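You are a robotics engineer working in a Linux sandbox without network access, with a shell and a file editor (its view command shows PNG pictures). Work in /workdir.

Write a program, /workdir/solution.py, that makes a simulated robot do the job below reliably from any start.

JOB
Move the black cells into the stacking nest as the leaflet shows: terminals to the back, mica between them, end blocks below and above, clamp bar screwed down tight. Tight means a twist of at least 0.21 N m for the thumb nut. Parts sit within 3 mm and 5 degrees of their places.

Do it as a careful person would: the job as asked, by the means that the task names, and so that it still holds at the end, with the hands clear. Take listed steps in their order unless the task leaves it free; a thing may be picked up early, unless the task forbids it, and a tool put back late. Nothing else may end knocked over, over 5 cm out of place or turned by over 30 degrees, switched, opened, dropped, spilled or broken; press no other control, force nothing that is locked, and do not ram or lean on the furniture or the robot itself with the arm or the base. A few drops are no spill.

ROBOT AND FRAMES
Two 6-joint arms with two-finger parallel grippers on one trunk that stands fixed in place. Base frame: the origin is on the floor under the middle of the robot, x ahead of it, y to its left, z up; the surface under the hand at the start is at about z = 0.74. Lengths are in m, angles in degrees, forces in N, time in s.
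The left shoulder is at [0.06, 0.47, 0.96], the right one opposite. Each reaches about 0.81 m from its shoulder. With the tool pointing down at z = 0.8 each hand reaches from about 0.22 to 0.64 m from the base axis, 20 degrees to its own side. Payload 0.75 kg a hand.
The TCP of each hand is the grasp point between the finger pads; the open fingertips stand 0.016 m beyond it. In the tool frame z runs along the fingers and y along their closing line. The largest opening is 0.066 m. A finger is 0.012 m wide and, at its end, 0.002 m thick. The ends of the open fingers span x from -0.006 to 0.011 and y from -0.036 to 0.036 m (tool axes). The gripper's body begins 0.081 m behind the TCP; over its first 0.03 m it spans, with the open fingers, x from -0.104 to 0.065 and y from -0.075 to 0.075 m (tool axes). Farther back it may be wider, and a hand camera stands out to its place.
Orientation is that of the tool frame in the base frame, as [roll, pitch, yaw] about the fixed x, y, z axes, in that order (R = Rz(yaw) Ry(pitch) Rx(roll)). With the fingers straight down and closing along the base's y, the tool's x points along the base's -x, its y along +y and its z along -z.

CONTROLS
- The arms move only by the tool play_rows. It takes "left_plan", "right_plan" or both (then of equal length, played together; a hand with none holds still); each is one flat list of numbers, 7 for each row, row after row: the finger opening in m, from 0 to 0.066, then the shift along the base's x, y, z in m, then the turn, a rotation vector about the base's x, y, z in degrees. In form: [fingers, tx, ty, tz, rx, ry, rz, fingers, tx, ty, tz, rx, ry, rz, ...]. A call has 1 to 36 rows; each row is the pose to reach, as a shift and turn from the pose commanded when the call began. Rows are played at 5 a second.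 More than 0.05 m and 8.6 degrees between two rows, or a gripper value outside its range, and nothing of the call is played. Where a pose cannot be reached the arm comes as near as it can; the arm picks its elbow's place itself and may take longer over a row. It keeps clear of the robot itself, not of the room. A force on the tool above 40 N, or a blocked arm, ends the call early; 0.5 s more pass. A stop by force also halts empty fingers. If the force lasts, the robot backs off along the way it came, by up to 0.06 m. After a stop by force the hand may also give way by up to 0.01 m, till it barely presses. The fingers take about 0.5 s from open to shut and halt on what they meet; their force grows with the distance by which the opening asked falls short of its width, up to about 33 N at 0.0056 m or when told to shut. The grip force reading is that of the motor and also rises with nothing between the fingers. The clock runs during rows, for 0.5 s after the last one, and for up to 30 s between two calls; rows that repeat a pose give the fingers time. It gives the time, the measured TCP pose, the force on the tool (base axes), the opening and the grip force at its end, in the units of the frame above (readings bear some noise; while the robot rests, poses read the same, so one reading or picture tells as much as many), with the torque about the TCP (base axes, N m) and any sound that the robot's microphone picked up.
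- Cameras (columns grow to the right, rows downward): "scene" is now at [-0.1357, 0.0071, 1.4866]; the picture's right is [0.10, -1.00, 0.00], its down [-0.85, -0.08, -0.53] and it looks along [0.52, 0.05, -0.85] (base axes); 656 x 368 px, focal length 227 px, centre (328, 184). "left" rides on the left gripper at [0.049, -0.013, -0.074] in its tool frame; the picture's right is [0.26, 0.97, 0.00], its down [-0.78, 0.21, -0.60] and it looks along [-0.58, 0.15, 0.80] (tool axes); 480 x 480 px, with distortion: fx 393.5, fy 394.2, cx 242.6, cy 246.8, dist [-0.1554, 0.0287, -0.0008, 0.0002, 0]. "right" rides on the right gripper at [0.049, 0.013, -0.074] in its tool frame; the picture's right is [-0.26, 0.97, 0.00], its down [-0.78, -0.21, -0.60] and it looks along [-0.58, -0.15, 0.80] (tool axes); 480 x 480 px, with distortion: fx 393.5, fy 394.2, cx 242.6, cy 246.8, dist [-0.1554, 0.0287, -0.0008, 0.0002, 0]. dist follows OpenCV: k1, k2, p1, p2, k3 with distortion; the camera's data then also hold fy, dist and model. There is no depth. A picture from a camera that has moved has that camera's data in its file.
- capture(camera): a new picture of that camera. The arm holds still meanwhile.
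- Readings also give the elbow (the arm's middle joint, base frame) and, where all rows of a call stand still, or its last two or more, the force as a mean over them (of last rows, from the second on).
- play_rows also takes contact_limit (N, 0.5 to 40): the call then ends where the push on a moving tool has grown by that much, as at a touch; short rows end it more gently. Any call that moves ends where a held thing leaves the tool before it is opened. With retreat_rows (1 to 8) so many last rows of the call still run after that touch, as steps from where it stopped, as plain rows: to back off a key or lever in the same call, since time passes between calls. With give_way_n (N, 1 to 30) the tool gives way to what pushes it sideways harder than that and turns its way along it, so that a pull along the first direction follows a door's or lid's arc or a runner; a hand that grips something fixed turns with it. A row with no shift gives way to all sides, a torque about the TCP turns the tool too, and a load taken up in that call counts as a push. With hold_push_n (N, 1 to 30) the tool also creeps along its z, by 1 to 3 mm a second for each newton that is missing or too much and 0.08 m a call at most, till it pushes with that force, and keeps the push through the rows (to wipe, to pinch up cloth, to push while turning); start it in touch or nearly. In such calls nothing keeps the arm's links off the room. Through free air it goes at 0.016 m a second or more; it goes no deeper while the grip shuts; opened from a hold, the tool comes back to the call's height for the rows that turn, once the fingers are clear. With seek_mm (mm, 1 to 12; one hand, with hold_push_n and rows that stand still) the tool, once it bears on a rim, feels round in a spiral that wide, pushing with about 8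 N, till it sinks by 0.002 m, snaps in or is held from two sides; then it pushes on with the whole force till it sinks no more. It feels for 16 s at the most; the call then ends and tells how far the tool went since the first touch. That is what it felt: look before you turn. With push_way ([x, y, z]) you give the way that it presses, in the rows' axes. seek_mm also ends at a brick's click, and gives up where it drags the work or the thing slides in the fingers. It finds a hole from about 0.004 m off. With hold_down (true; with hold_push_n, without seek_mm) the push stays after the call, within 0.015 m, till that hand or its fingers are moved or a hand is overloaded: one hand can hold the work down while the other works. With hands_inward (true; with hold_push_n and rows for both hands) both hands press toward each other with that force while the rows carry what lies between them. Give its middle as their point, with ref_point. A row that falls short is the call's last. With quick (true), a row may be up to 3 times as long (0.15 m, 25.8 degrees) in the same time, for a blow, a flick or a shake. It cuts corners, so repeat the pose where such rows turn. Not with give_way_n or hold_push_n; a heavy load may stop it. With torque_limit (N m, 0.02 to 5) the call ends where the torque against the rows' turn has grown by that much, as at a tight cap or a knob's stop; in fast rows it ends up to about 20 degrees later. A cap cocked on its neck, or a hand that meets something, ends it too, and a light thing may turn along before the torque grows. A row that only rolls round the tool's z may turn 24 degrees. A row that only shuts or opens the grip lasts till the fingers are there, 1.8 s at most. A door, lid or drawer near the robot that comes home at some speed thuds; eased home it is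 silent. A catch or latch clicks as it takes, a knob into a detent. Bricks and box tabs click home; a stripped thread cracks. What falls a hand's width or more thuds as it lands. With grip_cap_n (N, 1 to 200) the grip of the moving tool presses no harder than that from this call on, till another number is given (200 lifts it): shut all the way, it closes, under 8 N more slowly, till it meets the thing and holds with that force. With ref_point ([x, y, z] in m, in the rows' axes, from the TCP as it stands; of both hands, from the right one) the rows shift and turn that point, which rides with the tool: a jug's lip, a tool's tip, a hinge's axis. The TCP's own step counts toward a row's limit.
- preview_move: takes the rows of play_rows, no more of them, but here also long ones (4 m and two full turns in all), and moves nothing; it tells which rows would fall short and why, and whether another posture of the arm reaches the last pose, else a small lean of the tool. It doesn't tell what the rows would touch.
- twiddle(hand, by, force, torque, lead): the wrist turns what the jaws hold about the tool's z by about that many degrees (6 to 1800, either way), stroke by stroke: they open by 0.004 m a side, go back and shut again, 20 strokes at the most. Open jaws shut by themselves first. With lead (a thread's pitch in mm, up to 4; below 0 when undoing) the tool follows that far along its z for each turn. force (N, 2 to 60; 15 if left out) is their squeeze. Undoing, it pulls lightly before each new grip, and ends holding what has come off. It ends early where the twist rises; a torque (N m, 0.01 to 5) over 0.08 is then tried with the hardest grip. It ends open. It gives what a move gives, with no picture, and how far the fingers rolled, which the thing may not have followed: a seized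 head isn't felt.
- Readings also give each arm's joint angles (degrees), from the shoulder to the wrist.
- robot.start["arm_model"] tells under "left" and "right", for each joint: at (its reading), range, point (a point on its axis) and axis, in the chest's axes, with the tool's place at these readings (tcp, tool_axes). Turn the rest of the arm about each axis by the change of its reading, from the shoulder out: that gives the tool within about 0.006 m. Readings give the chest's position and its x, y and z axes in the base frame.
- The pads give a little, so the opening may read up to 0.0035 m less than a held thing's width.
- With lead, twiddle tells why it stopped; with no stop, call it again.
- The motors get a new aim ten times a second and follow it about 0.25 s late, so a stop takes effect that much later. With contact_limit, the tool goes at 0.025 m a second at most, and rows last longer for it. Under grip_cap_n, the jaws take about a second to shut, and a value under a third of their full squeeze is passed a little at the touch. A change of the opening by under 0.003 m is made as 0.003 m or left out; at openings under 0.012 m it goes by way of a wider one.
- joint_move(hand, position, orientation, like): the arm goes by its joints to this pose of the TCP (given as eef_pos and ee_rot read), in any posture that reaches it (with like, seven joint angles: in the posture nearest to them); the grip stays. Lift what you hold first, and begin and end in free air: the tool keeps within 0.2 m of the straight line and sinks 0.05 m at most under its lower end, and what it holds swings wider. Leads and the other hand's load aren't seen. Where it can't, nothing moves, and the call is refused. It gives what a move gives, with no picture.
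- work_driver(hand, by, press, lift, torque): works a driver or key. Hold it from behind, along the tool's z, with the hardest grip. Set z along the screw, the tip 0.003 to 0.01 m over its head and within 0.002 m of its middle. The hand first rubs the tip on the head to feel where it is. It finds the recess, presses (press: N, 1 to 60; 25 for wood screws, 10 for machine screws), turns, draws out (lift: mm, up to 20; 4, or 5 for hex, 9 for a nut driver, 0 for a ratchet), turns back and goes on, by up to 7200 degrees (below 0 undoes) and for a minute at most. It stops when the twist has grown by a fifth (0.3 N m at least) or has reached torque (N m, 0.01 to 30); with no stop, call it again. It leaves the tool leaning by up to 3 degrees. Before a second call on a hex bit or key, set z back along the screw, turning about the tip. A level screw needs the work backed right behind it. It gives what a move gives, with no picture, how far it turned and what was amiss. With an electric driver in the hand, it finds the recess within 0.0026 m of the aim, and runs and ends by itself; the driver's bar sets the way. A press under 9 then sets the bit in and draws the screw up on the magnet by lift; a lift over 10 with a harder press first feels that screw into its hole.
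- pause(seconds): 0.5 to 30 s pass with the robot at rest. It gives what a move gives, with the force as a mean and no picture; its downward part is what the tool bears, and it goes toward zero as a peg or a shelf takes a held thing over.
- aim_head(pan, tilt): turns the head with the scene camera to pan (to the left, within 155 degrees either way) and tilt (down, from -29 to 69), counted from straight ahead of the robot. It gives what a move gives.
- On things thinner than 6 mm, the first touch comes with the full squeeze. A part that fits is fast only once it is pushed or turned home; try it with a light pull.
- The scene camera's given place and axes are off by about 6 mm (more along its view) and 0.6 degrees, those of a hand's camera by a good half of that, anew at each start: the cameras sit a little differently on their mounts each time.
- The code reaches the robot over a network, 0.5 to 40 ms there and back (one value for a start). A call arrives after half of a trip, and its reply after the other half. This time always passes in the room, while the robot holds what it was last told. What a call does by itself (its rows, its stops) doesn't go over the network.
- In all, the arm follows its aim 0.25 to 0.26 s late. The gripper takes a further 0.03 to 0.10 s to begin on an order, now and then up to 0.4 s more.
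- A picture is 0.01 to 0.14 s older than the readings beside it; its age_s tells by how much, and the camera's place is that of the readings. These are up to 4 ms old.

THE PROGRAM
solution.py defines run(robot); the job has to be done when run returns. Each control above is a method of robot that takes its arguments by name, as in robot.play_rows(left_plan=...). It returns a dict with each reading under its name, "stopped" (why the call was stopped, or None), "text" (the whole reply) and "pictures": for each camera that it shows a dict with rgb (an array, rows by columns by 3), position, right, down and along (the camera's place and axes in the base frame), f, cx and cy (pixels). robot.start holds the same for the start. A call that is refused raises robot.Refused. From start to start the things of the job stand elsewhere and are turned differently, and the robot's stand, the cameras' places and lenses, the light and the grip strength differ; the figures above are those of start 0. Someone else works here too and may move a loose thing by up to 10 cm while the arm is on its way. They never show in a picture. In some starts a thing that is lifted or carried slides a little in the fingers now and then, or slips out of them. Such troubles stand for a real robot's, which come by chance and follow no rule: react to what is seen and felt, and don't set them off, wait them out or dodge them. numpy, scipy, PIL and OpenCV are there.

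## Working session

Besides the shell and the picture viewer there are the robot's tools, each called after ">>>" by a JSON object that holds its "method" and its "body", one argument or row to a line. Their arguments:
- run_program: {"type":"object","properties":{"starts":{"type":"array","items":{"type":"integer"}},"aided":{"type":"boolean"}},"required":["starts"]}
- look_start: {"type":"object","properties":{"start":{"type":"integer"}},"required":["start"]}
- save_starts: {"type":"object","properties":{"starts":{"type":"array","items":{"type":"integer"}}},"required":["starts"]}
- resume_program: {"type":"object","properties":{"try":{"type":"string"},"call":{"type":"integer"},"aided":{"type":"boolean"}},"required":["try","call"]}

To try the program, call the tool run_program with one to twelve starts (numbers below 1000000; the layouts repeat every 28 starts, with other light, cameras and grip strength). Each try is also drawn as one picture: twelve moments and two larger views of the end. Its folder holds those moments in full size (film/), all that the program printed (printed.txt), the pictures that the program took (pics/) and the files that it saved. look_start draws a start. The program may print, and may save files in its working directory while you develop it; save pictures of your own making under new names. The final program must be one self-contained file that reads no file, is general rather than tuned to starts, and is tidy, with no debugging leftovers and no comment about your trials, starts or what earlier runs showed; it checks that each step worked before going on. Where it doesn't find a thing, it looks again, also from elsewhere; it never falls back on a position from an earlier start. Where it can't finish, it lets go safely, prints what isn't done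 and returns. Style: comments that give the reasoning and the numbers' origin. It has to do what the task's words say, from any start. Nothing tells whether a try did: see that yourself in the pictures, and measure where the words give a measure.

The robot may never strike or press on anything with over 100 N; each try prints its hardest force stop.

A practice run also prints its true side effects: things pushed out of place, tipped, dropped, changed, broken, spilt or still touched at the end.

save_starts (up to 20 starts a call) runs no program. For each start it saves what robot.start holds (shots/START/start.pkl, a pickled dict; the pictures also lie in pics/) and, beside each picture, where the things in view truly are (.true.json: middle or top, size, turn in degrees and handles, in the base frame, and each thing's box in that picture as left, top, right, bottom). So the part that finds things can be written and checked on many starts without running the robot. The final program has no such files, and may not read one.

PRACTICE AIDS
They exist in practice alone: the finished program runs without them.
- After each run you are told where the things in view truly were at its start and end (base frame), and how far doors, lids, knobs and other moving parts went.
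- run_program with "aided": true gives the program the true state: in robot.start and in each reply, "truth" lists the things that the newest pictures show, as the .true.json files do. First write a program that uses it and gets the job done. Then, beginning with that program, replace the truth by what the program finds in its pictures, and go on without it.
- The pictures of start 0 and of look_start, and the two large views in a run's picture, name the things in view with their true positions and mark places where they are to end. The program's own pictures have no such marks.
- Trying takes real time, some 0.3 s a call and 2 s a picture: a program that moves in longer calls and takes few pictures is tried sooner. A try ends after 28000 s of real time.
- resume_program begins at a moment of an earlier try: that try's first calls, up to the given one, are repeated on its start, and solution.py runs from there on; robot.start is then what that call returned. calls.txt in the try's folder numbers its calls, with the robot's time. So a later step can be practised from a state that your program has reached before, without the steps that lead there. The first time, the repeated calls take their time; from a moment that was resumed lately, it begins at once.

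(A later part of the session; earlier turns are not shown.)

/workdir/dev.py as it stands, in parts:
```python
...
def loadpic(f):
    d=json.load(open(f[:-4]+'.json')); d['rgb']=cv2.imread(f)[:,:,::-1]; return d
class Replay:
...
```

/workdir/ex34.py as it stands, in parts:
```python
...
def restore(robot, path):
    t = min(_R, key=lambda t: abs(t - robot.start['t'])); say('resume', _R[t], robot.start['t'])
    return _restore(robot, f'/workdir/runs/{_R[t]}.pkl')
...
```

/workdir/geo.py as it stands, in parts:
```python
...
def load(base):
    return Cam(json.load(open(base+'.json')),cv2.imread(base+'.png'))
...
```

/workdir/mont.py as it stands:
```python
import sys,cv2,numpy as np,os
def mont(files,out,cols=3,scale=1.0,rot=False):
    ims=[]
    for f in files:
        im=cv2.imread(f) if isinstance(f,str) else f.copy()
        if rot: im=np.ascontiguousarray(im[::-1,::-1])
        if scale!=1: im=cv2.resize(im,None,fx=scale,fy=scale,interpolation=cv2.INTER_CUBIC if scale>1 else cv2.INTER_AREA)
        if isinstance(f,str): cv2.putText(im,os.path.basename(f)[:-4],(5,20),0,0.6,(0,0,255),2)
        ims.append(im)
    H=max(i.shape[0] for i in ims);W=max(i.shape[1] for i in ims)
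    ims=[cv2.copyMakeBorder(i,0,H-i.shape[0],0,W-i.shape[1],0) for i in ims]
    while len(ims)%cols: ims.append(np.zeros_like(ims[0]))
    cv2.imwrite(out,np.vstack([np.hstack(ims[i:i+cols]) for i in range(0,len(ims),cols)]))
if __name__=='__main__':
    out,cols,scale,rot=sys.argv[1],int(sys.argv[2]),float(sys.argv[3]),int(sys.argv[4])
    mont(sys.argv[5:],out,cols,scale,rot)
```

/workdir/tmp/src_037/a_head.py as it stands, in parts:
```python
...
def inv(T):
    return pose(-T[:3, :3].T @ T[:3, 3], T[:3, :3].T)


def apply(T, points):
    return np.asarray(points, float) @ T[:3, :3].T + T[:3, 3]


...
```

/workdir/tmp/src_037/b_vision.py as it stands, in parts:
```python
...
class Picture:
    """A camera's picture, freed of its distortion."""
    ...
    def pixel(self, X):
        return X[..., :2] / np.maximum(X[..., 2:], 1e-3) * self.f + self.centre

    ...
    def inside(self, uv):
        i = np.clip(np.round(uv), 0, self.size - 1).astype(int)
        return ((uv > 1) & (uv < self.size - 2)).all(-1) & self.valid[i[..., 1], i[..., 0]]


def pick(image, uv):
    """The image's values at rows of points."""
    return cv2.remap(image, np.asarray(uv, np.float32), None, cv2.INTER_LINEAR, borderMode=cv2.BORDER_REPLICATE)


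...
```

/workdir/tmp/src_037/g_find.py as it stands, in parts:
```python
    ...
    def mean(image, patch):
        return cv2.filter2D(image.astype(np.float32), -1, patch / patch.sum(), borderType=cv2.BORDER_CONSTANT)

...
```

View /workdir/tmp/m.png

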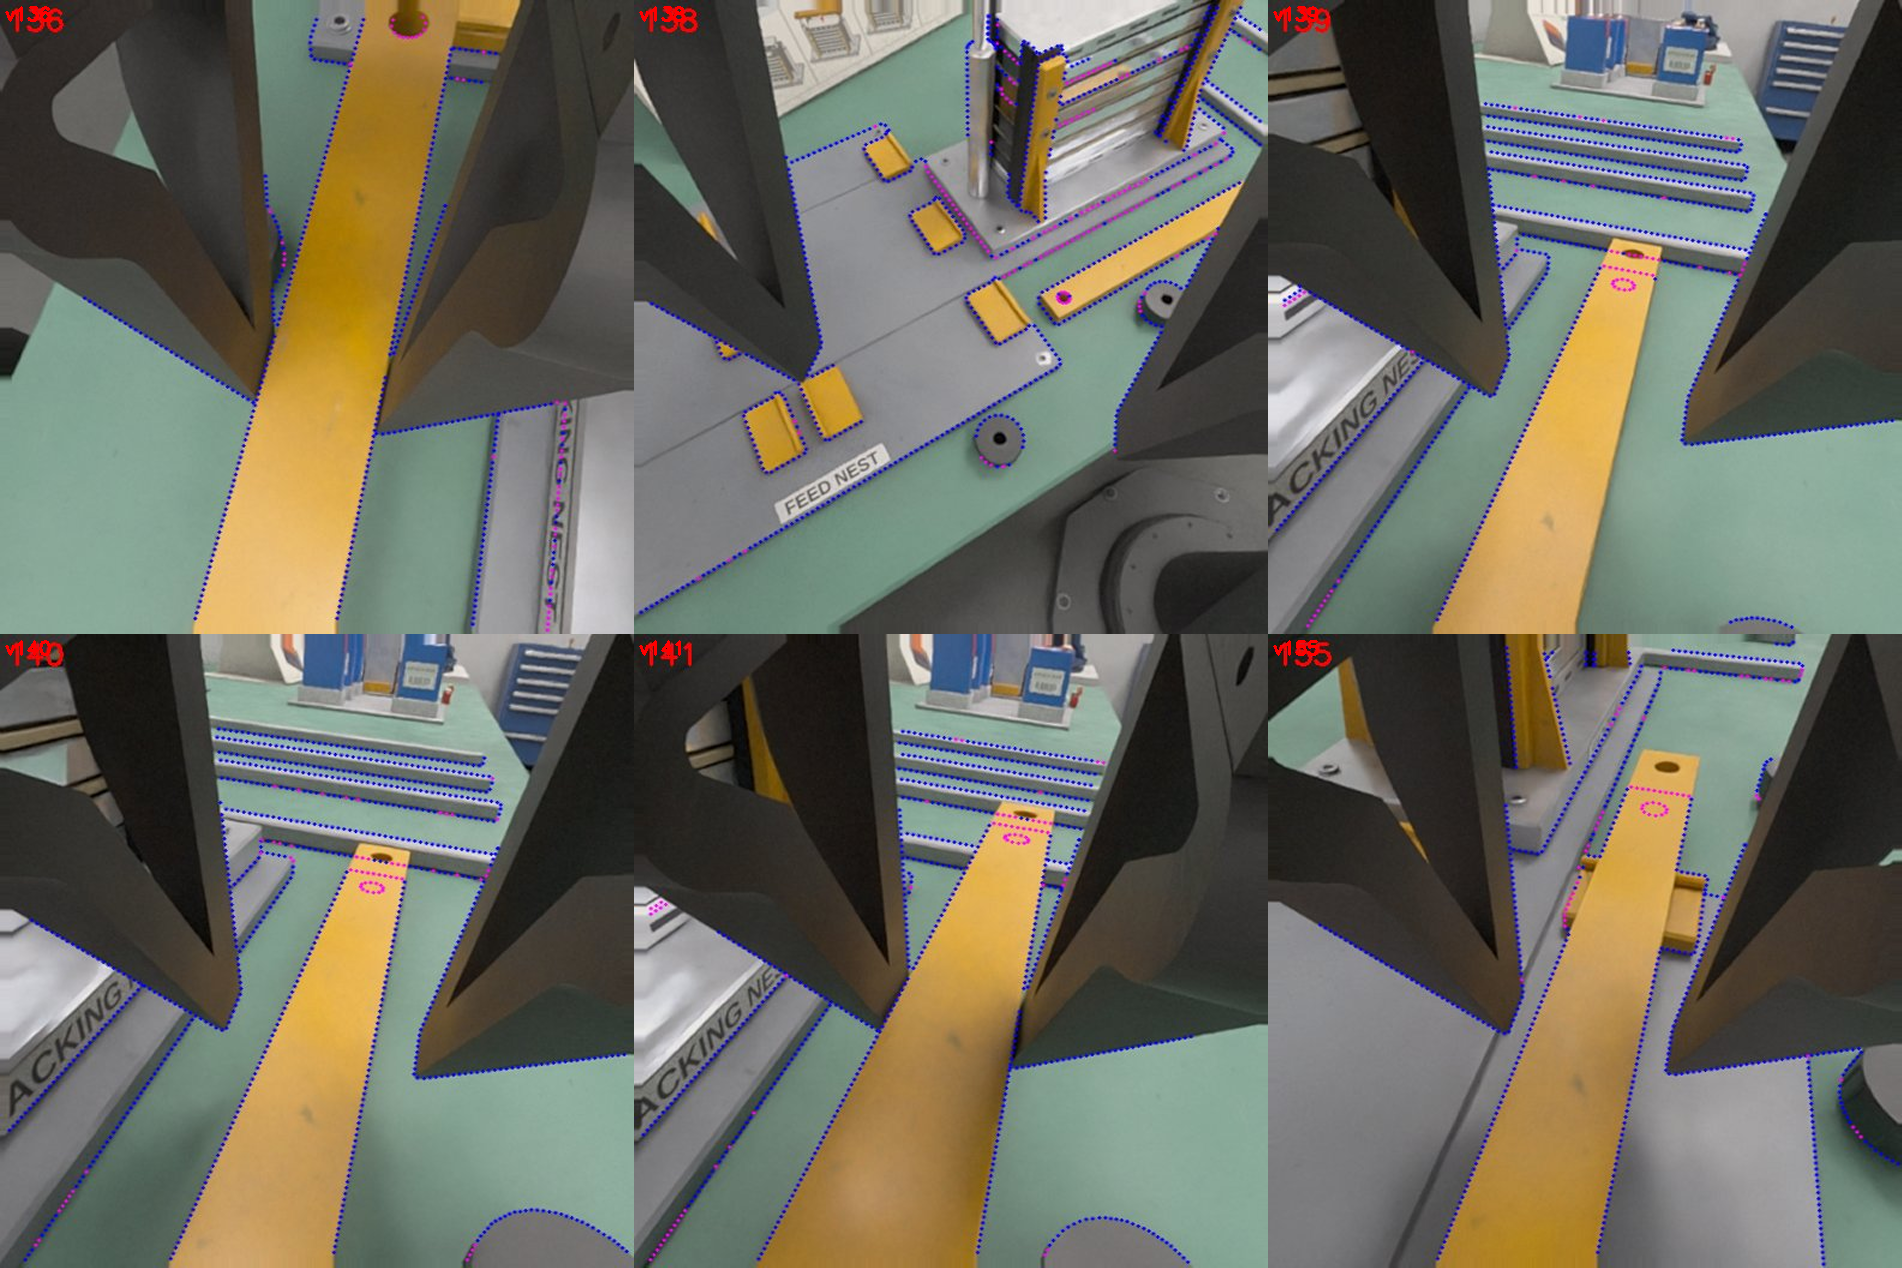

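View /workdir/tmp/m2.png

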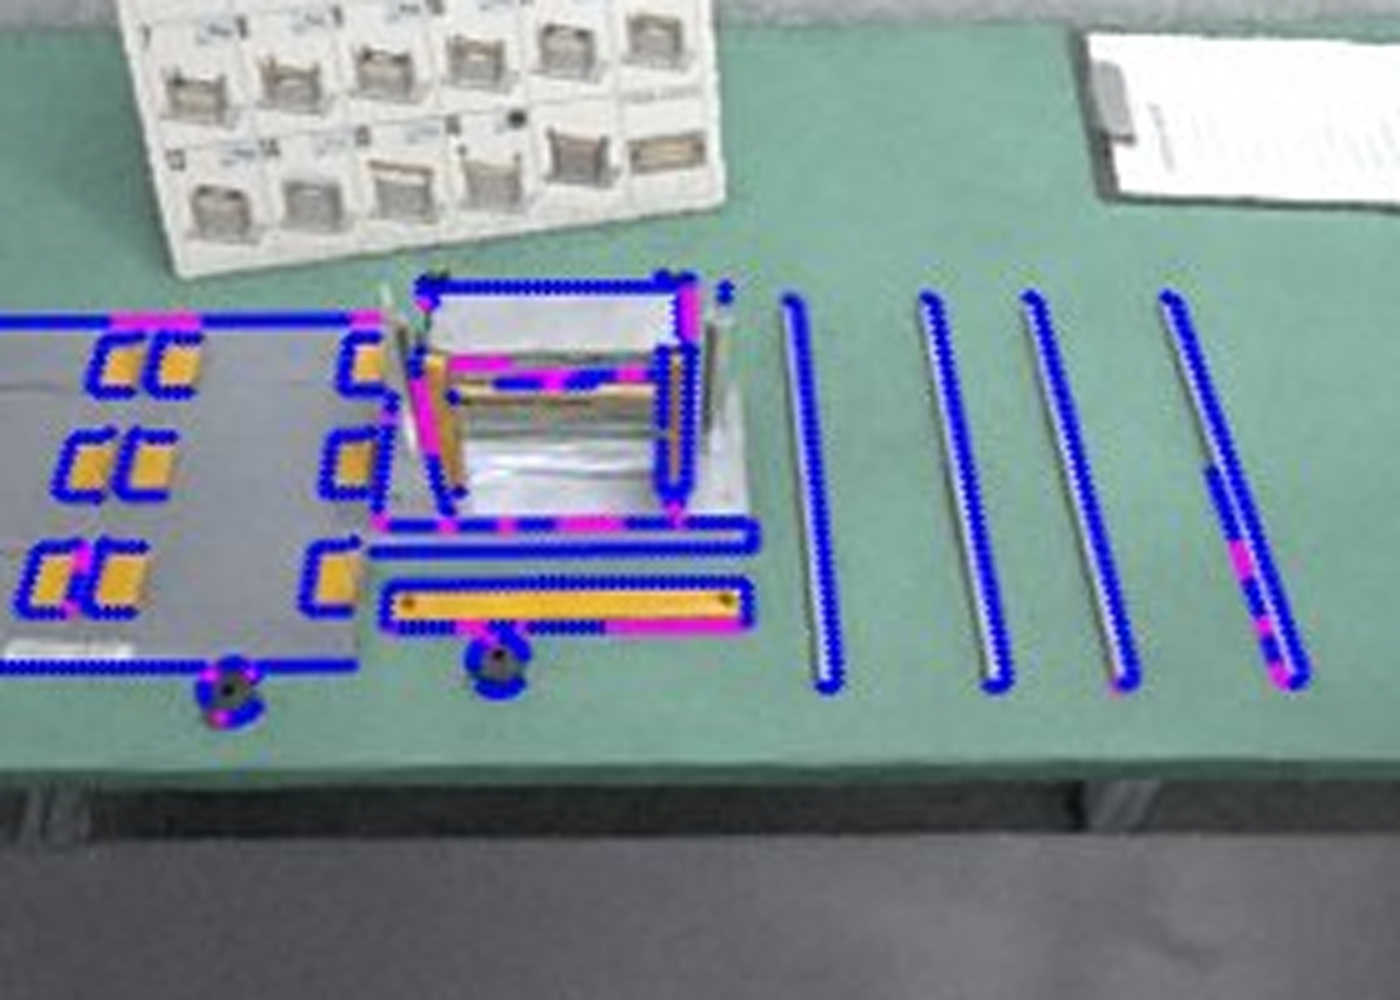

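```bash
cd /workdir && grep -n "" runs/037_start65/printed.txt | sed -n '/CHECKPOINT 13/,/CHECKPOINT 14/p' | cut -c1-170 | grep -v "lower\|to seat" | head -100
```

```text
470:CHECKPOINT 13 call 438 t=830.9,793.1 cpu=182
471:  look133 c440 left fix 234/291 d=[ 0.3  0.3 -0.1  0.   0.   0. ] | 85/105 d=[ 0.7  5.4 -0.2  0.8 -0.1  0.1]
472:    take bar left lean-3.0 tilt0.0 yaw0.0 x0.0 al-0.0 d-2.0 off [ 1.6  6.5 32.2  1.1  0.1  0.2]
473:  look134 c442 left fix 210/258 d=[ 0.1 -0.5 -0.1 -0.1 -0.   0. ] | 95/113 d=[ 0.1  0.4  0.1 -0.1 -0.  -0. ]
474:    take bar left lean-3.0 tilt0.0 yaw0.0 x-0.0 al-0.0 d-2.0 off [ 0.8  1.5 20.3  0.1  0.1  0.1]
475:    at grip [ 0.7 -0.   0.5  0.1 -0.1 -0.1] touch False F[-1.6, 0.3, 1.3] T[0.01, 0.03, 0.03] 
476:    opening 0.0234 32.9
477:  look135 c446 left fix 155/180 d=[-0.1  0.2 -0.6  0.   0.   0. ] | 145/158 d=[-1.5 -0.1  0.2  0.2 -2.2  0.5]
478:    held lean-5.4 tilt-0.2 yaw0.5 x0.1 al1.6 d-1.3 at [-111.9, 4.8, 40.1, -1.6, 0.3, 0.1] 0.0234
480:  look136 c448 left fix 249/250 d=[-0.5 -0.1  1.2  0.1 -0.2 -0.2] | 85/99 d=[-0.  0. -0.  0. -0.  0.]
481:    held lean-5.4 tilt-0.2 yaw0.5 x0.1 al1.6 d-1.3 at [-0.2, 0.8, 191.1, 0.1, 0.0, -0.1] 0.0234
482:  look137 c452 left fix 274/282 d=[ 0.2 -0.3 -1.  -0.   0.1  0.1] | 65/78 d=[-0.  0. -0.  0. -0. -0.]
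483:    held lean-5.4 tilt-0.2 yaw0.5 x0.1 al1.6 d-1.3 at [-0.1, -0.8, 182.2, 0.1, 0.2, 0.2] 0.0234
484:  look138 c455 left fix 270/276 d=[ 0.  -0.2 -0.4 -0.   0.  -0. ] | 98/112 d=[-0. -0.  0.  0. -0.  0.]
485:    held lean-5.4 tilt-0.2 yaw0.5 x0.1 al1.6 d-1.3 at [-1.0, -0.6, 182.8, -0.2, 0.1, 0.0] 0.0234
486:  look139 c459 left fix 278/281 d=[ 0.1  0.   0.2 -0.  -0.   0.1] | 97/111 d=[-0. -0.  0.  0. -0. -0.]
487:    held lean-5.4 tilt-0.2 yaw0.5 x0.1 al1.6 d-1.3 at [-0.6, -0.0, 181.8, 0.2, 0.1, 0.1] 0.0234
488:  look140 c461 left fix 235/239 d=[-0.2 -0.   0.   0.   0.1 -0.1] | 96/109 d=[-0.1 -0.  -0.3  0.3 -0.9 -0.1]
489:    held lean-6.4 tilt-0.5 yaw0.4 x0.1 al1.8 d-1.6 at [0.2, -0.7, 177.4, -1.5, -0.4, 0.0] 0.0234
490:    entered -3 8 [ 0.2 -0.7  8.7 -1.5 -0.4  0. ]
491:    caught
492:  look141 c464 left fix 237/279 d=[ 0.2  0.2  0.2  0.  -0.1 -0. ] | 77/90 d=[-0.  0. -0.  0. -0.  0.]
493:    held lean-6.4 tilt-0.5 yaw0.4 x0.1 al1.8 d-1.6 at [-0.6, -0.2, 183.7, -0.1, -0.3, -0.0] 0.0234
494:  look142 c466 left fix 237/256 d=[-0.2 -0.1 -0.  -0.   0.  -0. ] | 140/160 d=[ 2.8  0.1  1.1 -1.   0.1 -0.2]
495:    held lean-6.3 tilt1.0 yaw-0.1 x-0.1 al-1.1 d-0.8 at [1.3, 1.4, 176.7, -0.3, -2.3, 0.4] 0.0234
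496:    entered -1 8 [ 1.3  1.4  8.  -0.3 -2.3  0.4]
497:    caught
499:  look143 c471 left fix 272/279 d=[ 0.2  0.  -0.6  0.1  0.   0. ] | 198/218 d=[ 0.   0.  -0.1 -0.   0.1  0.1]
500:    held lean-6.2 tilt1.0 yaw0.0 x-0.2 al-1.1 d-0.9 at [-0.9, -0.5, 184.4, -0.3, 0.0, -0.2] 0.0234
501:  look144 c473 left fix 271/288 d=[-0.3 -0.3  0.2 -0.1  0.  -0. ] | 196/218 d=[ 0. -0. -0.  0.  0. -0.]
502:    held lean-6.2 tilt1.0 yaw-0.0 x-0.2 al-1.1 d-0.9 at [0.8, -0.8, 176.6, -0.2, -0.3, 0.1] 0.0234
503:    entered 0 8 [ 0.8 -0.8  7.9 -0.2 -0.3  0.1]
504:    caught
505:  look145 c477 left fix 273/292 d=[ 0.1 -0.2 -0.2  0.  -0.   0. ] | 174/193 d=[-0.  -0.   0.  -0.  -0.1  0. ]
506:    held lean-6.3 tilt1.0 yaw-0.0 x-0.2 al-1.1 d-0.9 at [0.2, -0.4, 182.6, -0.1, -0.1, 0.1] 0.0234
507:  look146 c479 left fix 268/286 d=[-0.1 -0.   0.1  0.   0.   0. ] | 197/217 d=[-0.  0.  0.  0. -0.  0.]
508:    held lean-6.4 tilt1.0 yaw-0.0 x-0.2 al-1.1 d-0.9 at [0.2, -1.0, 176.5, -0.2, -0.7, 0.0] 0.0234
509:    entered 0 8 [ 0.2 -1.   7.9 -0.2 -0.7  0. ]
510:    caught
511:    lay bar [-185.0, -120.0, 6.0, 0.0, 0.0, -0.0] [1.2]
512:  look147 c482 left fix 25/40 d=[-0.3  0.5  0.5  0.   0.1  0.3] | 198/217 d=[ 0.  -0.  -0.2 -0.   0.  -0. ]
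513:    held lean-6.4 tilt1.0 yaw-0.0 x-0.1 al-1.1 d-1.2 at [-186.7, -119.9, 36.8, 0.0, 0.3, 0.4] 0.0234
515:    laid [-184.9, -119.0, 5.8, -0.0, -0.0, 0.2] F[-0.6, -0.3, 1.9] T[0.24, 0.06, 0.01] 
516:  look148 c486 left fix 49/76 d=[-1.   0.5  0.3  0.1  0.2 -0.1] | 190/208 d=[-1.5 -0.   0.1  0.2 -0.  -0.2]
517:    rests [-186.4, -119.0, 6.1, 0.2, -0.0, -0.0] 0.89
518:  look149 c489 left fix 19/23 d=[-0.6 -0.4 -0.7 -0.   0.1 -0.2] | 94/106 d=[ 1.  -6.7 -0.2 -0.8 -0.  -0.1]
519:    take bar left lean-0.0 tilt0.0 yaw180.0 x-0.0 al-0.0 d-2.0 off [ 0.9  5.6 30.5  0.6  0.1  0.1]
520:  look150 c491 left fix 45/45 d=[ 0.1  0.5 -0.4  0.1 -0.  -0. ] | 100/112 d=[-0.   0.1  0.  -0.  -0.1 -0. ]
521:    take bar left lean-0.0 tilt0.0 yaw180.0 x-0.0 al0.0 d-2.0 off [ 0.3  0.5 20.1  0.1  0.4  0.3]
522:    at grip [ 1.4 -1.8  1.  -0.4 -0.2 -0.1] touch False F[0.3, 0.2, 1.9] T[0.02, 0.02, 0.04] 
523:    opening 0.0234 33.1
524:  look151 c496 left fix 41/42 d=[ 0.  -0.2  0.  -0.1  0.   0.1] | 104/116 d=[ 0.4 -0.3  0.1  0.2 -0.  -0.3]
525:    held lean-0.2 tilt-0.2 yaw179.7 x-0.3 al-1.0 d-1.3 at [-185.1, -125.4, 40.7, -0.7, -0.8, -0.1] 0.0234
527:  look152 c498 left fix 236/250 d=[-0.1  0.3  0.  -0.   0.1  0.1] | 64/86 d=[ 0.  0.  0.  0.  0. -0.]
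528:    held lean-0.2 tilt-0.2 yaw179.7 x-0.3 al-1.0 d-1.2 at [1.1, 3.5, 189.5, 0.1, 0.1, 0.2] 0.0234
529:  look153 c501 left fix 232/254 d=[ 0.1  0.2 -0.5  0.   0.  -0. ] | 113/134 d=[ 8.3  0.3  1.8 -2.6 -1.1 -0. ]
530:    held lean-1.3 tilt2.6 yaw-180.0 x0.3 al7.3 d0.4 at [-1.4, -7.9, 180.0, 1.2, 3.0, -0.2] 0.0234
532:  look154 c504 left fix 225/256 d=[ 0.  -0.1 -0.3  0.  -0.  -0. ] | 181/203 d=[ 0.  -0.   0.1  0.   0.2 -0. ]
533:    held lean-1.2 tilt2.6 yaw-180.0 x0.3 al7.3 d0.5 at [-0.4, 0.6, 183.0, 0.1, -0.1, 0.1] 0.0234
534:  look155 c506 left fix 236/251 d=[-0.3  0.   0.2  0.   0.  -0. ] | 184/203 d=[-0.   0.   0.   0.  -0.2 -0.1]
535:    held lean-1.3 tilt2.6 yaw179.9 x0.3 al7.3 d0.5 at [-0.3, 0.5, 175.6, -0.1, -0.4, -0.0] 0.0234
536:    entered 1 8 [-0.3  0.5  7.  -0.1 -0.4 -0. ]
537:    caught
538:  look156 c510 left fix 227/250 d=[ 0.2 -0.1 -0.1 -0.  -0.1  0. ] | 187/205 d=[ 0.  -0.  -0.  -0.  -0.1  0. ]
539:    held lean-1.4 tilt2.6 yaw179.9 x0.3 al7.3 d0.5 at [0.5, 0.4, 183.3, 0.1, -0.3, -0.0] 0.0234
540:  look157 c512 left fix 248/253 d=[-0.3  0.1  0.2  0.   0.   0. ] | 186/205 d=[-0.   0.   0.   0.  -0.1  0. ]
541:    held lean-1.6 tilt2.6 yaw180.0 x0.3 al7.3 d0.5 at [-0.2, -0.3, 175.6, -0.1, -0.2, 0.0] 0.0234
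542:    entered 1 8 [-0.2 -0.3  7.  -0.1 -0.2  0. ]
543:    caught
544:  look158 c514 left fix 230/254 d=[ 0.2  0.  -0.4  0.  -0.  -0. ] | 186/205 d=[-0.  -0.  -0.1 -0.  -0.2  0. ]
545:    held lean-1.7 tilt2.6 yaw180.0 x0.3 al7.3 d0.4 at [-0.1, 0.5, 185.9, 0.2, -0.1, -0.0] 0.0234
546:  look159 c516 left fix 244/256 d=[-0.2 -0.   0.5 -0.   0.   0. ] | 185/204 d=[ 0.   0.   0.   0.  -0.2  0. ]
547:    held lean-1.9 tilt2.6 yaw180.0 x0.3 al7.3 d0.4 at [0.1, 0.1, 175.8, -0.1, -0.2, 0.2] 0.0234
548:    entered 1 8 [ 0.1  0.1  7.1 -0.1 -0.2  0.2]
549:    caught
550:  look160 c518 left fix 237/260 d=[ 0.1  0.4 -0.9  0.1  0.  -0. ] | 185/203 d=[-0.  -0.  -0.  -0.  -0.1  0. ]
551:    held lean-2.0 tilt2.6 yaw-180.0 x0.3 al7.3 d0.4 at [-0.4, 1.0, 185.5, 0.0, -0.1, 0.3] 0.0234
552:  look161 c520 left fix 242/253 d=[-0.1 -0.3  0.6 -0.1 -0.  -0. ] | 188/206 d=[-0.   0.   0.   0.  -0.1 -0. ]
553:    held lean-2.1 tilt2.6 yaw-180.0 x0.3 al7.3 d0.4 at [0.6, 0.8, 175.8, -0.0, -0.3, 0.1] 0.0234
554:    entered 1 8 [ 0.6  0.8  7.1  0.  -0.3  0.1]
555:    caught
556:    lay bar [-185.0, -120.0, 6.0, 0.0, 0.0, 0.0] [1.6]
557:  look162 c523 left fix 0/0 d=[ 1.2 -0.9  0.2 -0.2 -0.3 -0.2] | 185/204 d=[ 0.  0. -0. -0. -0.  0.]
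558:    held lean-2.1 tilt2.6 yaw-180.0 x0.3 al7.3 d0.4 at [-185.0, -119.7, 35.4, 0.1, 0.1, -0.4] 0.0234
560:    laid [-184.8, -119.8, 6.4, 0.1, 0.0, -0.0] F[0.8, 0.2, -0.7] T[0.08, 0.07, 0.03] 
561:  look163 c527 left fix 3/3 d=[-0.7 -0.3  0.7 -0.1  0.2  0.3] | 186/198 d=[-0.6  8.4 -0.1 -0.1 -0.5 -0.4]
562:    rests [-185.4, -111.5, 5.9, -0.1, -0.5, -0.4] 0.92
563:  look164 c530 left fix 108/135 d=[-1.2  1.1  1.1  0.3  0.3  0.1] | 94/106 d=[-1.5 -0.2  0.  -0.1  0.1 -0. ]
564:    take bar left lean-0.0 tilt0.0 yaw0.0 x0.0 al-0.0 d-2.0 off [ 1.2  1.  31.9  0.6  0.3  0.1]
565:  look165 c534 left fix 78/114 d=[-0.3 -0.1 -0.2 -0.  -0.  -0.1] | 114/126 d=[ 0.2 -0.2  0.1  0.1  0.1 -0. ]
566:    take bar left lean-0.0 tilt0.0 yaw0.0 x0.0 al-0.0 d-2.0 off [ 1.6  0.3 19.3  0.2  0.   0.2]
567:  look166 c536 left fix 76/119 d=[ 0.1  0.3  0.3  0.1 -0.   0. ] | 100/112 d=[-0.1  0.  -0.   0.  -0.1 -0. ]
568:    take bar left lean-0.0 tilt0.0 yaw0.0 x-0.0 al-0.0 d-2.0 off [ 0.6  0.5 19.8  0.2  0.   0.2]
569:    at grip [ 0.3  0.5 -0.3  0.2 -0.   0.1] touch False F[-0.3, -0.2, 0.8] T[0.09, 0.06, 0.01] 
570:    opening 0.0234 33.0
571:  look167 c540 left fix 62/82 d=[ 0.  -0.1 -0.1 -0.  -0.  -0. ] | 111/123 d=[ 0.4  0.7 -0.2  0.   0.2 -0. ]
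572:    held lean0.0 tilt-0.0 yaw-0.3 x-0.1 al0.1 d-2.6 at [-187.0, -110.8, 40.2, 0.5, 0.3, -0.6] 0.0234
574:  look168 c542 left fix 191/200 d=[ 1.4 -0.7 -1.3 -0.  -0.3 -0.1] | 105/117 d=[ 0. -0.  0.  0.  0.  0.]
575:    held lean0.0 tilt-0.0 yaw-0.3 x-0.1 al0.1 d-2.6 at [1.8, -0.7, 187.6, -0.2, -0.2, -0.2] 0.0234
576:  look169 c544 left fix 201/210 d=[ 0.  -0.2 -0.1 -0.   0.   0. ] | 111/123 d=[ 0.  0. -0.  0.  0.  0.]
```

```bash
cd /workdir && R=runs/037_start65 && python3 mont.py tmp/m.png 3 1.2 0 $R/v133.jpg $R/v139.jpg $R/v142.jpg $R/v149.jpg $R/v152.jpg $R/v154.jpg
```

```text
(no output)
```

View /workdir/tmp/m.png

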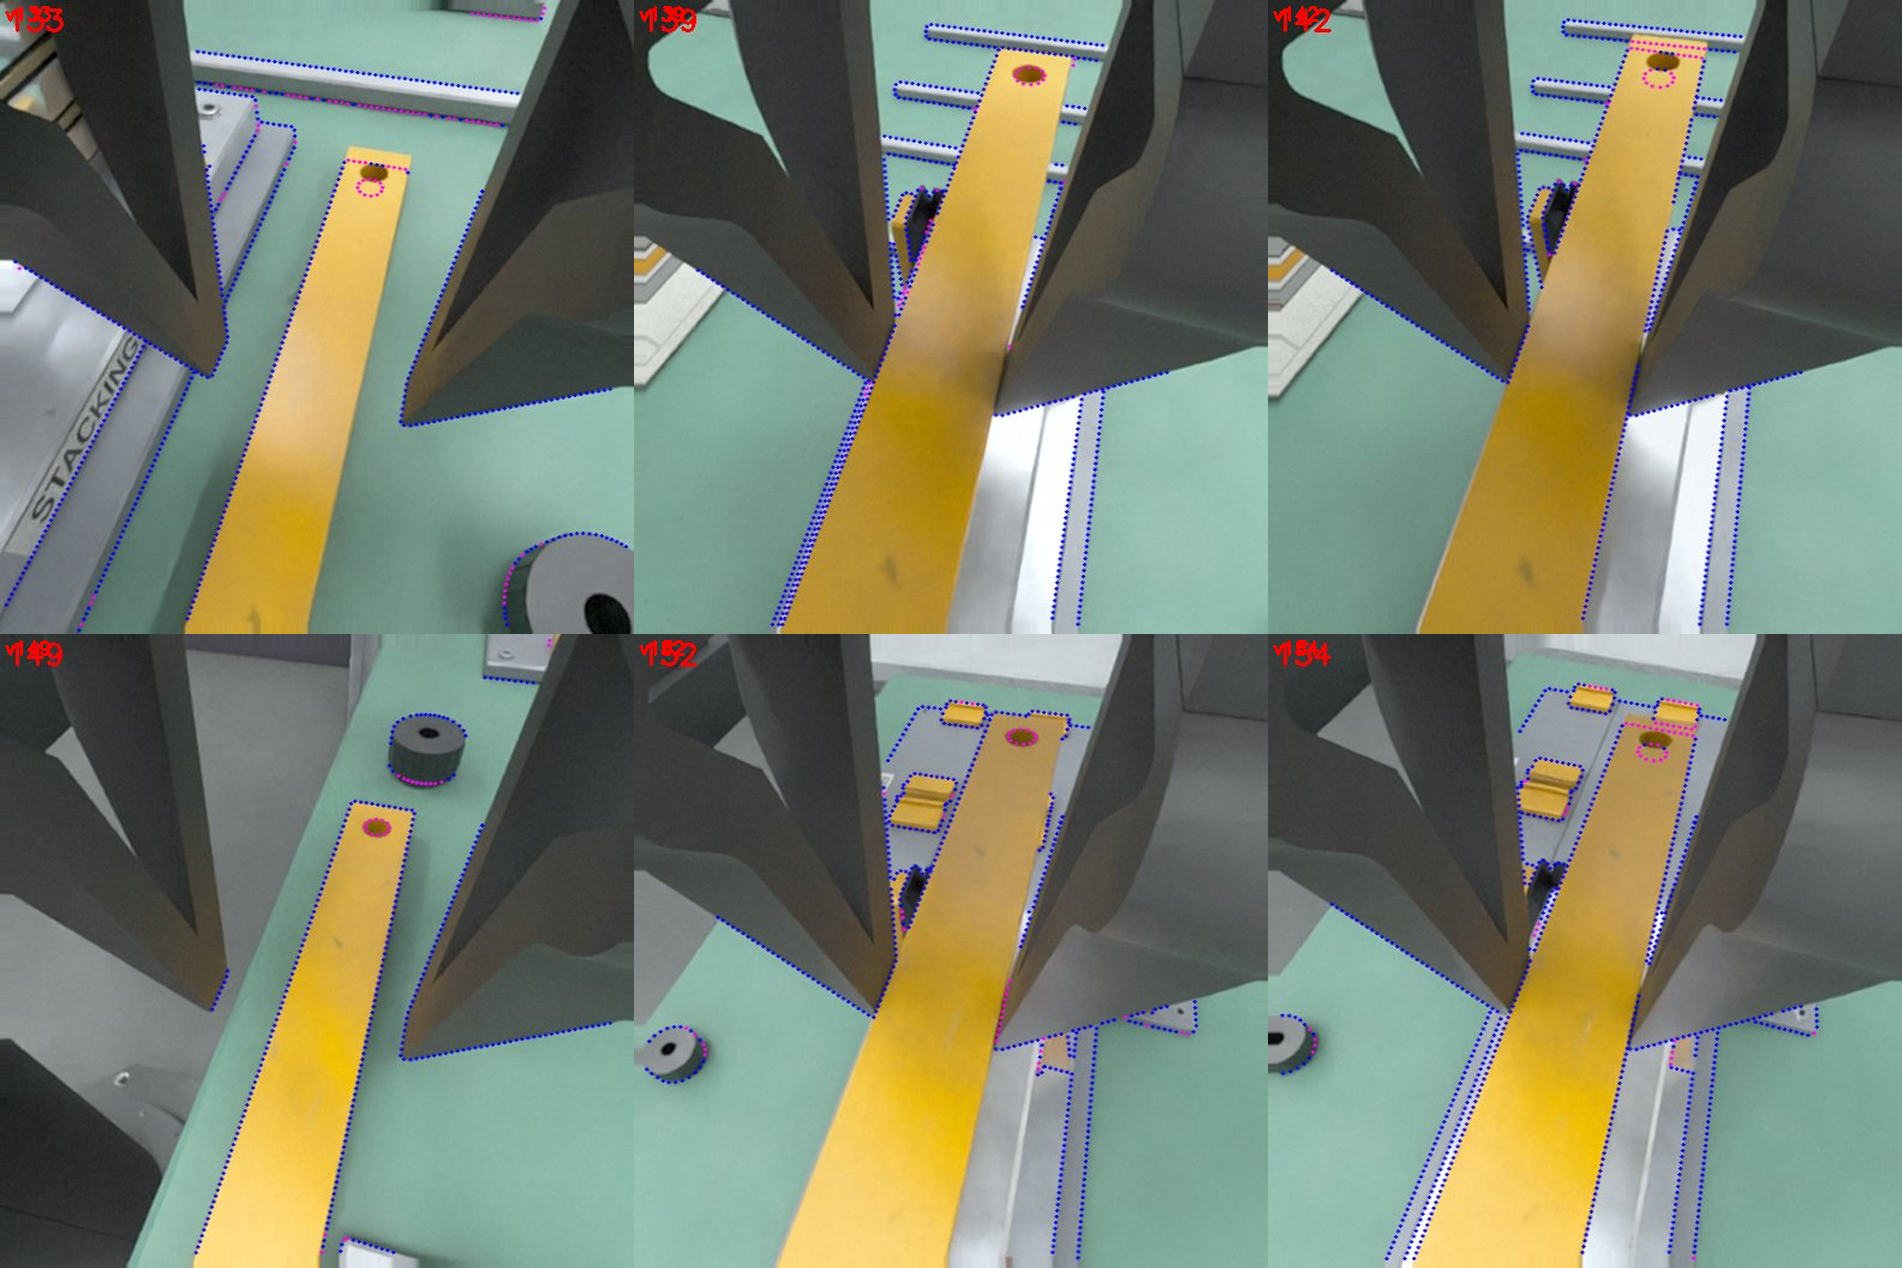

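```bash
cd /workdir && cat > an12.py <<'E'
from dev import *
def shots(run):
    run=glob.glob(f'/workdir/runs/{run}*')[0]; LOG_,SH,before=pickle.load(open(run+'/log.pkl','rb'))
    pics=[p for p in sorted(glob.glob(run+'/pics/*.png'),key=lambda p:int(os.path.basename(p).split('_')[0])) if 'scene' not in p and '/000_' not in p]
    return before,pics
if __name__=='__main__':
  crops=[]
  for run in sorted(glob.glob('runs/037_*')+glob.glob('runs/030_*')):
    run=os.path.basename(run); before,pics=shots(run); got=0
    for k,b in enumerate(before):
        d=pickle.loads(b[1])
        if b[3] is None or d['parts'][b[3]]['kind']!='bar' or d['held'][b[2]] is None: continue
        got+=1
        if got not in (1,3): continue
        B=restore(Replay(pics[k]),b[1]); arm=B.arms[b[2]]; part=B.parts[b[3]]
        P=Picture(loadpic(pics[k]))
        for s in (-1,1):
            X=apply(inv(arm.mount)@part.T,[(0,s*.0969,.006),(0.008,s*.0969,.006),(-0.008,s*.0969,.006)]); uv=P.pixel(X)
            if X[0,2]>0.02 and P.inside(uv).all():
                c=pick(P.colour,uv[None])[0]; print(run,b[0],'hole',c[0].round(2).tolist(),'bar',c[1:].mean(0).round(2).tolist())
                x,y=uv[0].astype(int); im=cv2.copyMakeBorder(P.rgb[:,:,::-1].astype(np.uint8),30,30,30,30,0)[y:y+60,x:x+60]; crops.append(im[::-1,::-1])
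  mont(crops,'tmp/m.png',8,3)
E
python3 an12.py
```

```text
030_start57 123 hole [4.309999942779541, 0.5199999809265137, 0.5799999833106995] bar [4.75, -0.7099999785423279, 0.2199999988079071]
030_start57 125 hole [5.119999885559082, 0.6000000238418579, 0.8799999952316284] bar [4.869999885559082, 0.9100000262260437, 1.600000023841858]
030_start59 153 hole [5.139999866485596, -0.11999999731779099, -0.07999999821186066] bar [5.150000095367432, -0.09000000357627869, -0.09000000357627869]
030_start59 155 hole [5.349999904632568, -0.7400000095367432, 0.11999999731779099] bar [5.320000171661377, -0.7799999713897705, 0.14000000059604645]
030_start62 143 hole [4.070000171661377, 1.0499999523162842, 1.440000057220459] bar [4.800000190734863, 0.8999999761581421, 0.9700000286102295]
030_start62 145 hole [4.010000228881836, 0.9300000071525574, 1.2899999618530273] bar [4.710000038146973, 0.8700000047683716, 0.7900000214576721]
030_start69 129 hole [4.190000057220459, 1.100000023841858, 1.5800000429153442] bar [4.929999828338623, 0.8899999856948853, 1.0399999618530273]
030_start69 131 hole [4.199999809265137, 1.0099999904632568, 1.5] bar [4.920000076293945, 0.8700000047683716, 0.8600000143051147]
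030_start73 141 hole [4.03000020980835, 0.6899999976158142, 0.8100000023841858] bar [4.559999942779541, 1.0199999809265137, 1.2599999904632568]
030_start73 143 hole [4.260000228881836, 0.8999999761581421, 0.8399999737739563] bar [4.650000095367432, 1.0499999523162842, 1.6399999856948853]
030_start79 164 hole [4.090000152587891, 1.0099999904632568, 1.4900000095367432] bar [4.829999923706055, 0.8799999952316284, 0.9100000262260437]
030_start79 166 hole [3.890000104904175, 1.2799999713897705, 1.1200000047683716] bar [4.949999809265137, 0.8399999737739563, 1.159999966621399]
037_start58 136 hole [4.019999980926514, 1.090000033378601, 1.2799999713897705] bar [4.820000171661377, 1.0, 1.0099999904632568]
037_start58 142 hole [5.300000190734863, 0.7699999809265137, 1.0] bar [5.300000190734863, 0.7599999904632568, 1.0]
037_start63 153 hole [4.329999923706055, 1.649999976158142, 1.5700000524520874] bar [5.239999771118164, 0.9700000286102295, 1.2699999809265137]
037_start63 155 hole [4.320000171661377, 1.6699999570846558, 1.6200000047683716] bar [5.260000228881836, 0.8799999952316284, 1.2799999713897705]
037_start65 135 hole [5.139999866485596, 0.6899999976158142, 1.100000023841858] bar [5.139999866485596, 0.6800000071525574, 1.1299999952316284]
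037_start65 137 hole [4.239999771118164, 1.409999966621399, 1.6100000143051147] bar [5.309999942779541, 0.5299999713897705, 1.0099999904632568]
037_start67 165 hole [4.320000171661377, 1.190000057220459, 1.7100000381469727] bar [5.150000095367432, 0.7099999785423279, 1.2200000286102295]
037_start67 167 hole [4.239999771118164, 1.3700000047683716, 1.5800000429153442] bar [5.179999828338623, 0.6700000166893005, 1.1699999570846558]
037_start75 148 hole [4.230000019073486, 1.4199999570846558, 1.5700000524520874] bar [5.269999980926514, 0.7599999904632568, 1.2799999713897705]
037_start75 150 hole [4.349999904632568, 1.399999976158142, 1.690000057220459] bar [5.309999942779541, 0.5899999737739563, 1.2799999713897705]
037_start76 156 hole [4.03000020980835, 1.5099999904632568, 1.2300000190734863] bar [5.03000020980835, 0.9300000071525574, 1.2999999523162842]
037_start76 158 hole [4.110000133514404, 1.1200000047683716, 1.4500000476837158] bar [4.699999809265137, 0.9800000190734863, 0.9800000190734863]
037_start85 119 hole [4.239999771118164, 0.49000000953674316, 0.6600000262260437] bar [4.630000114440918, -0.17000000178813934, 0.49000000953674316]
037_start85 121 hole [5.090000152587891, -0.05000000074505806, -0.07999999821186066] bar [4.880000114440918, 1.0099999904632568, 1.7200000286102295]
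```

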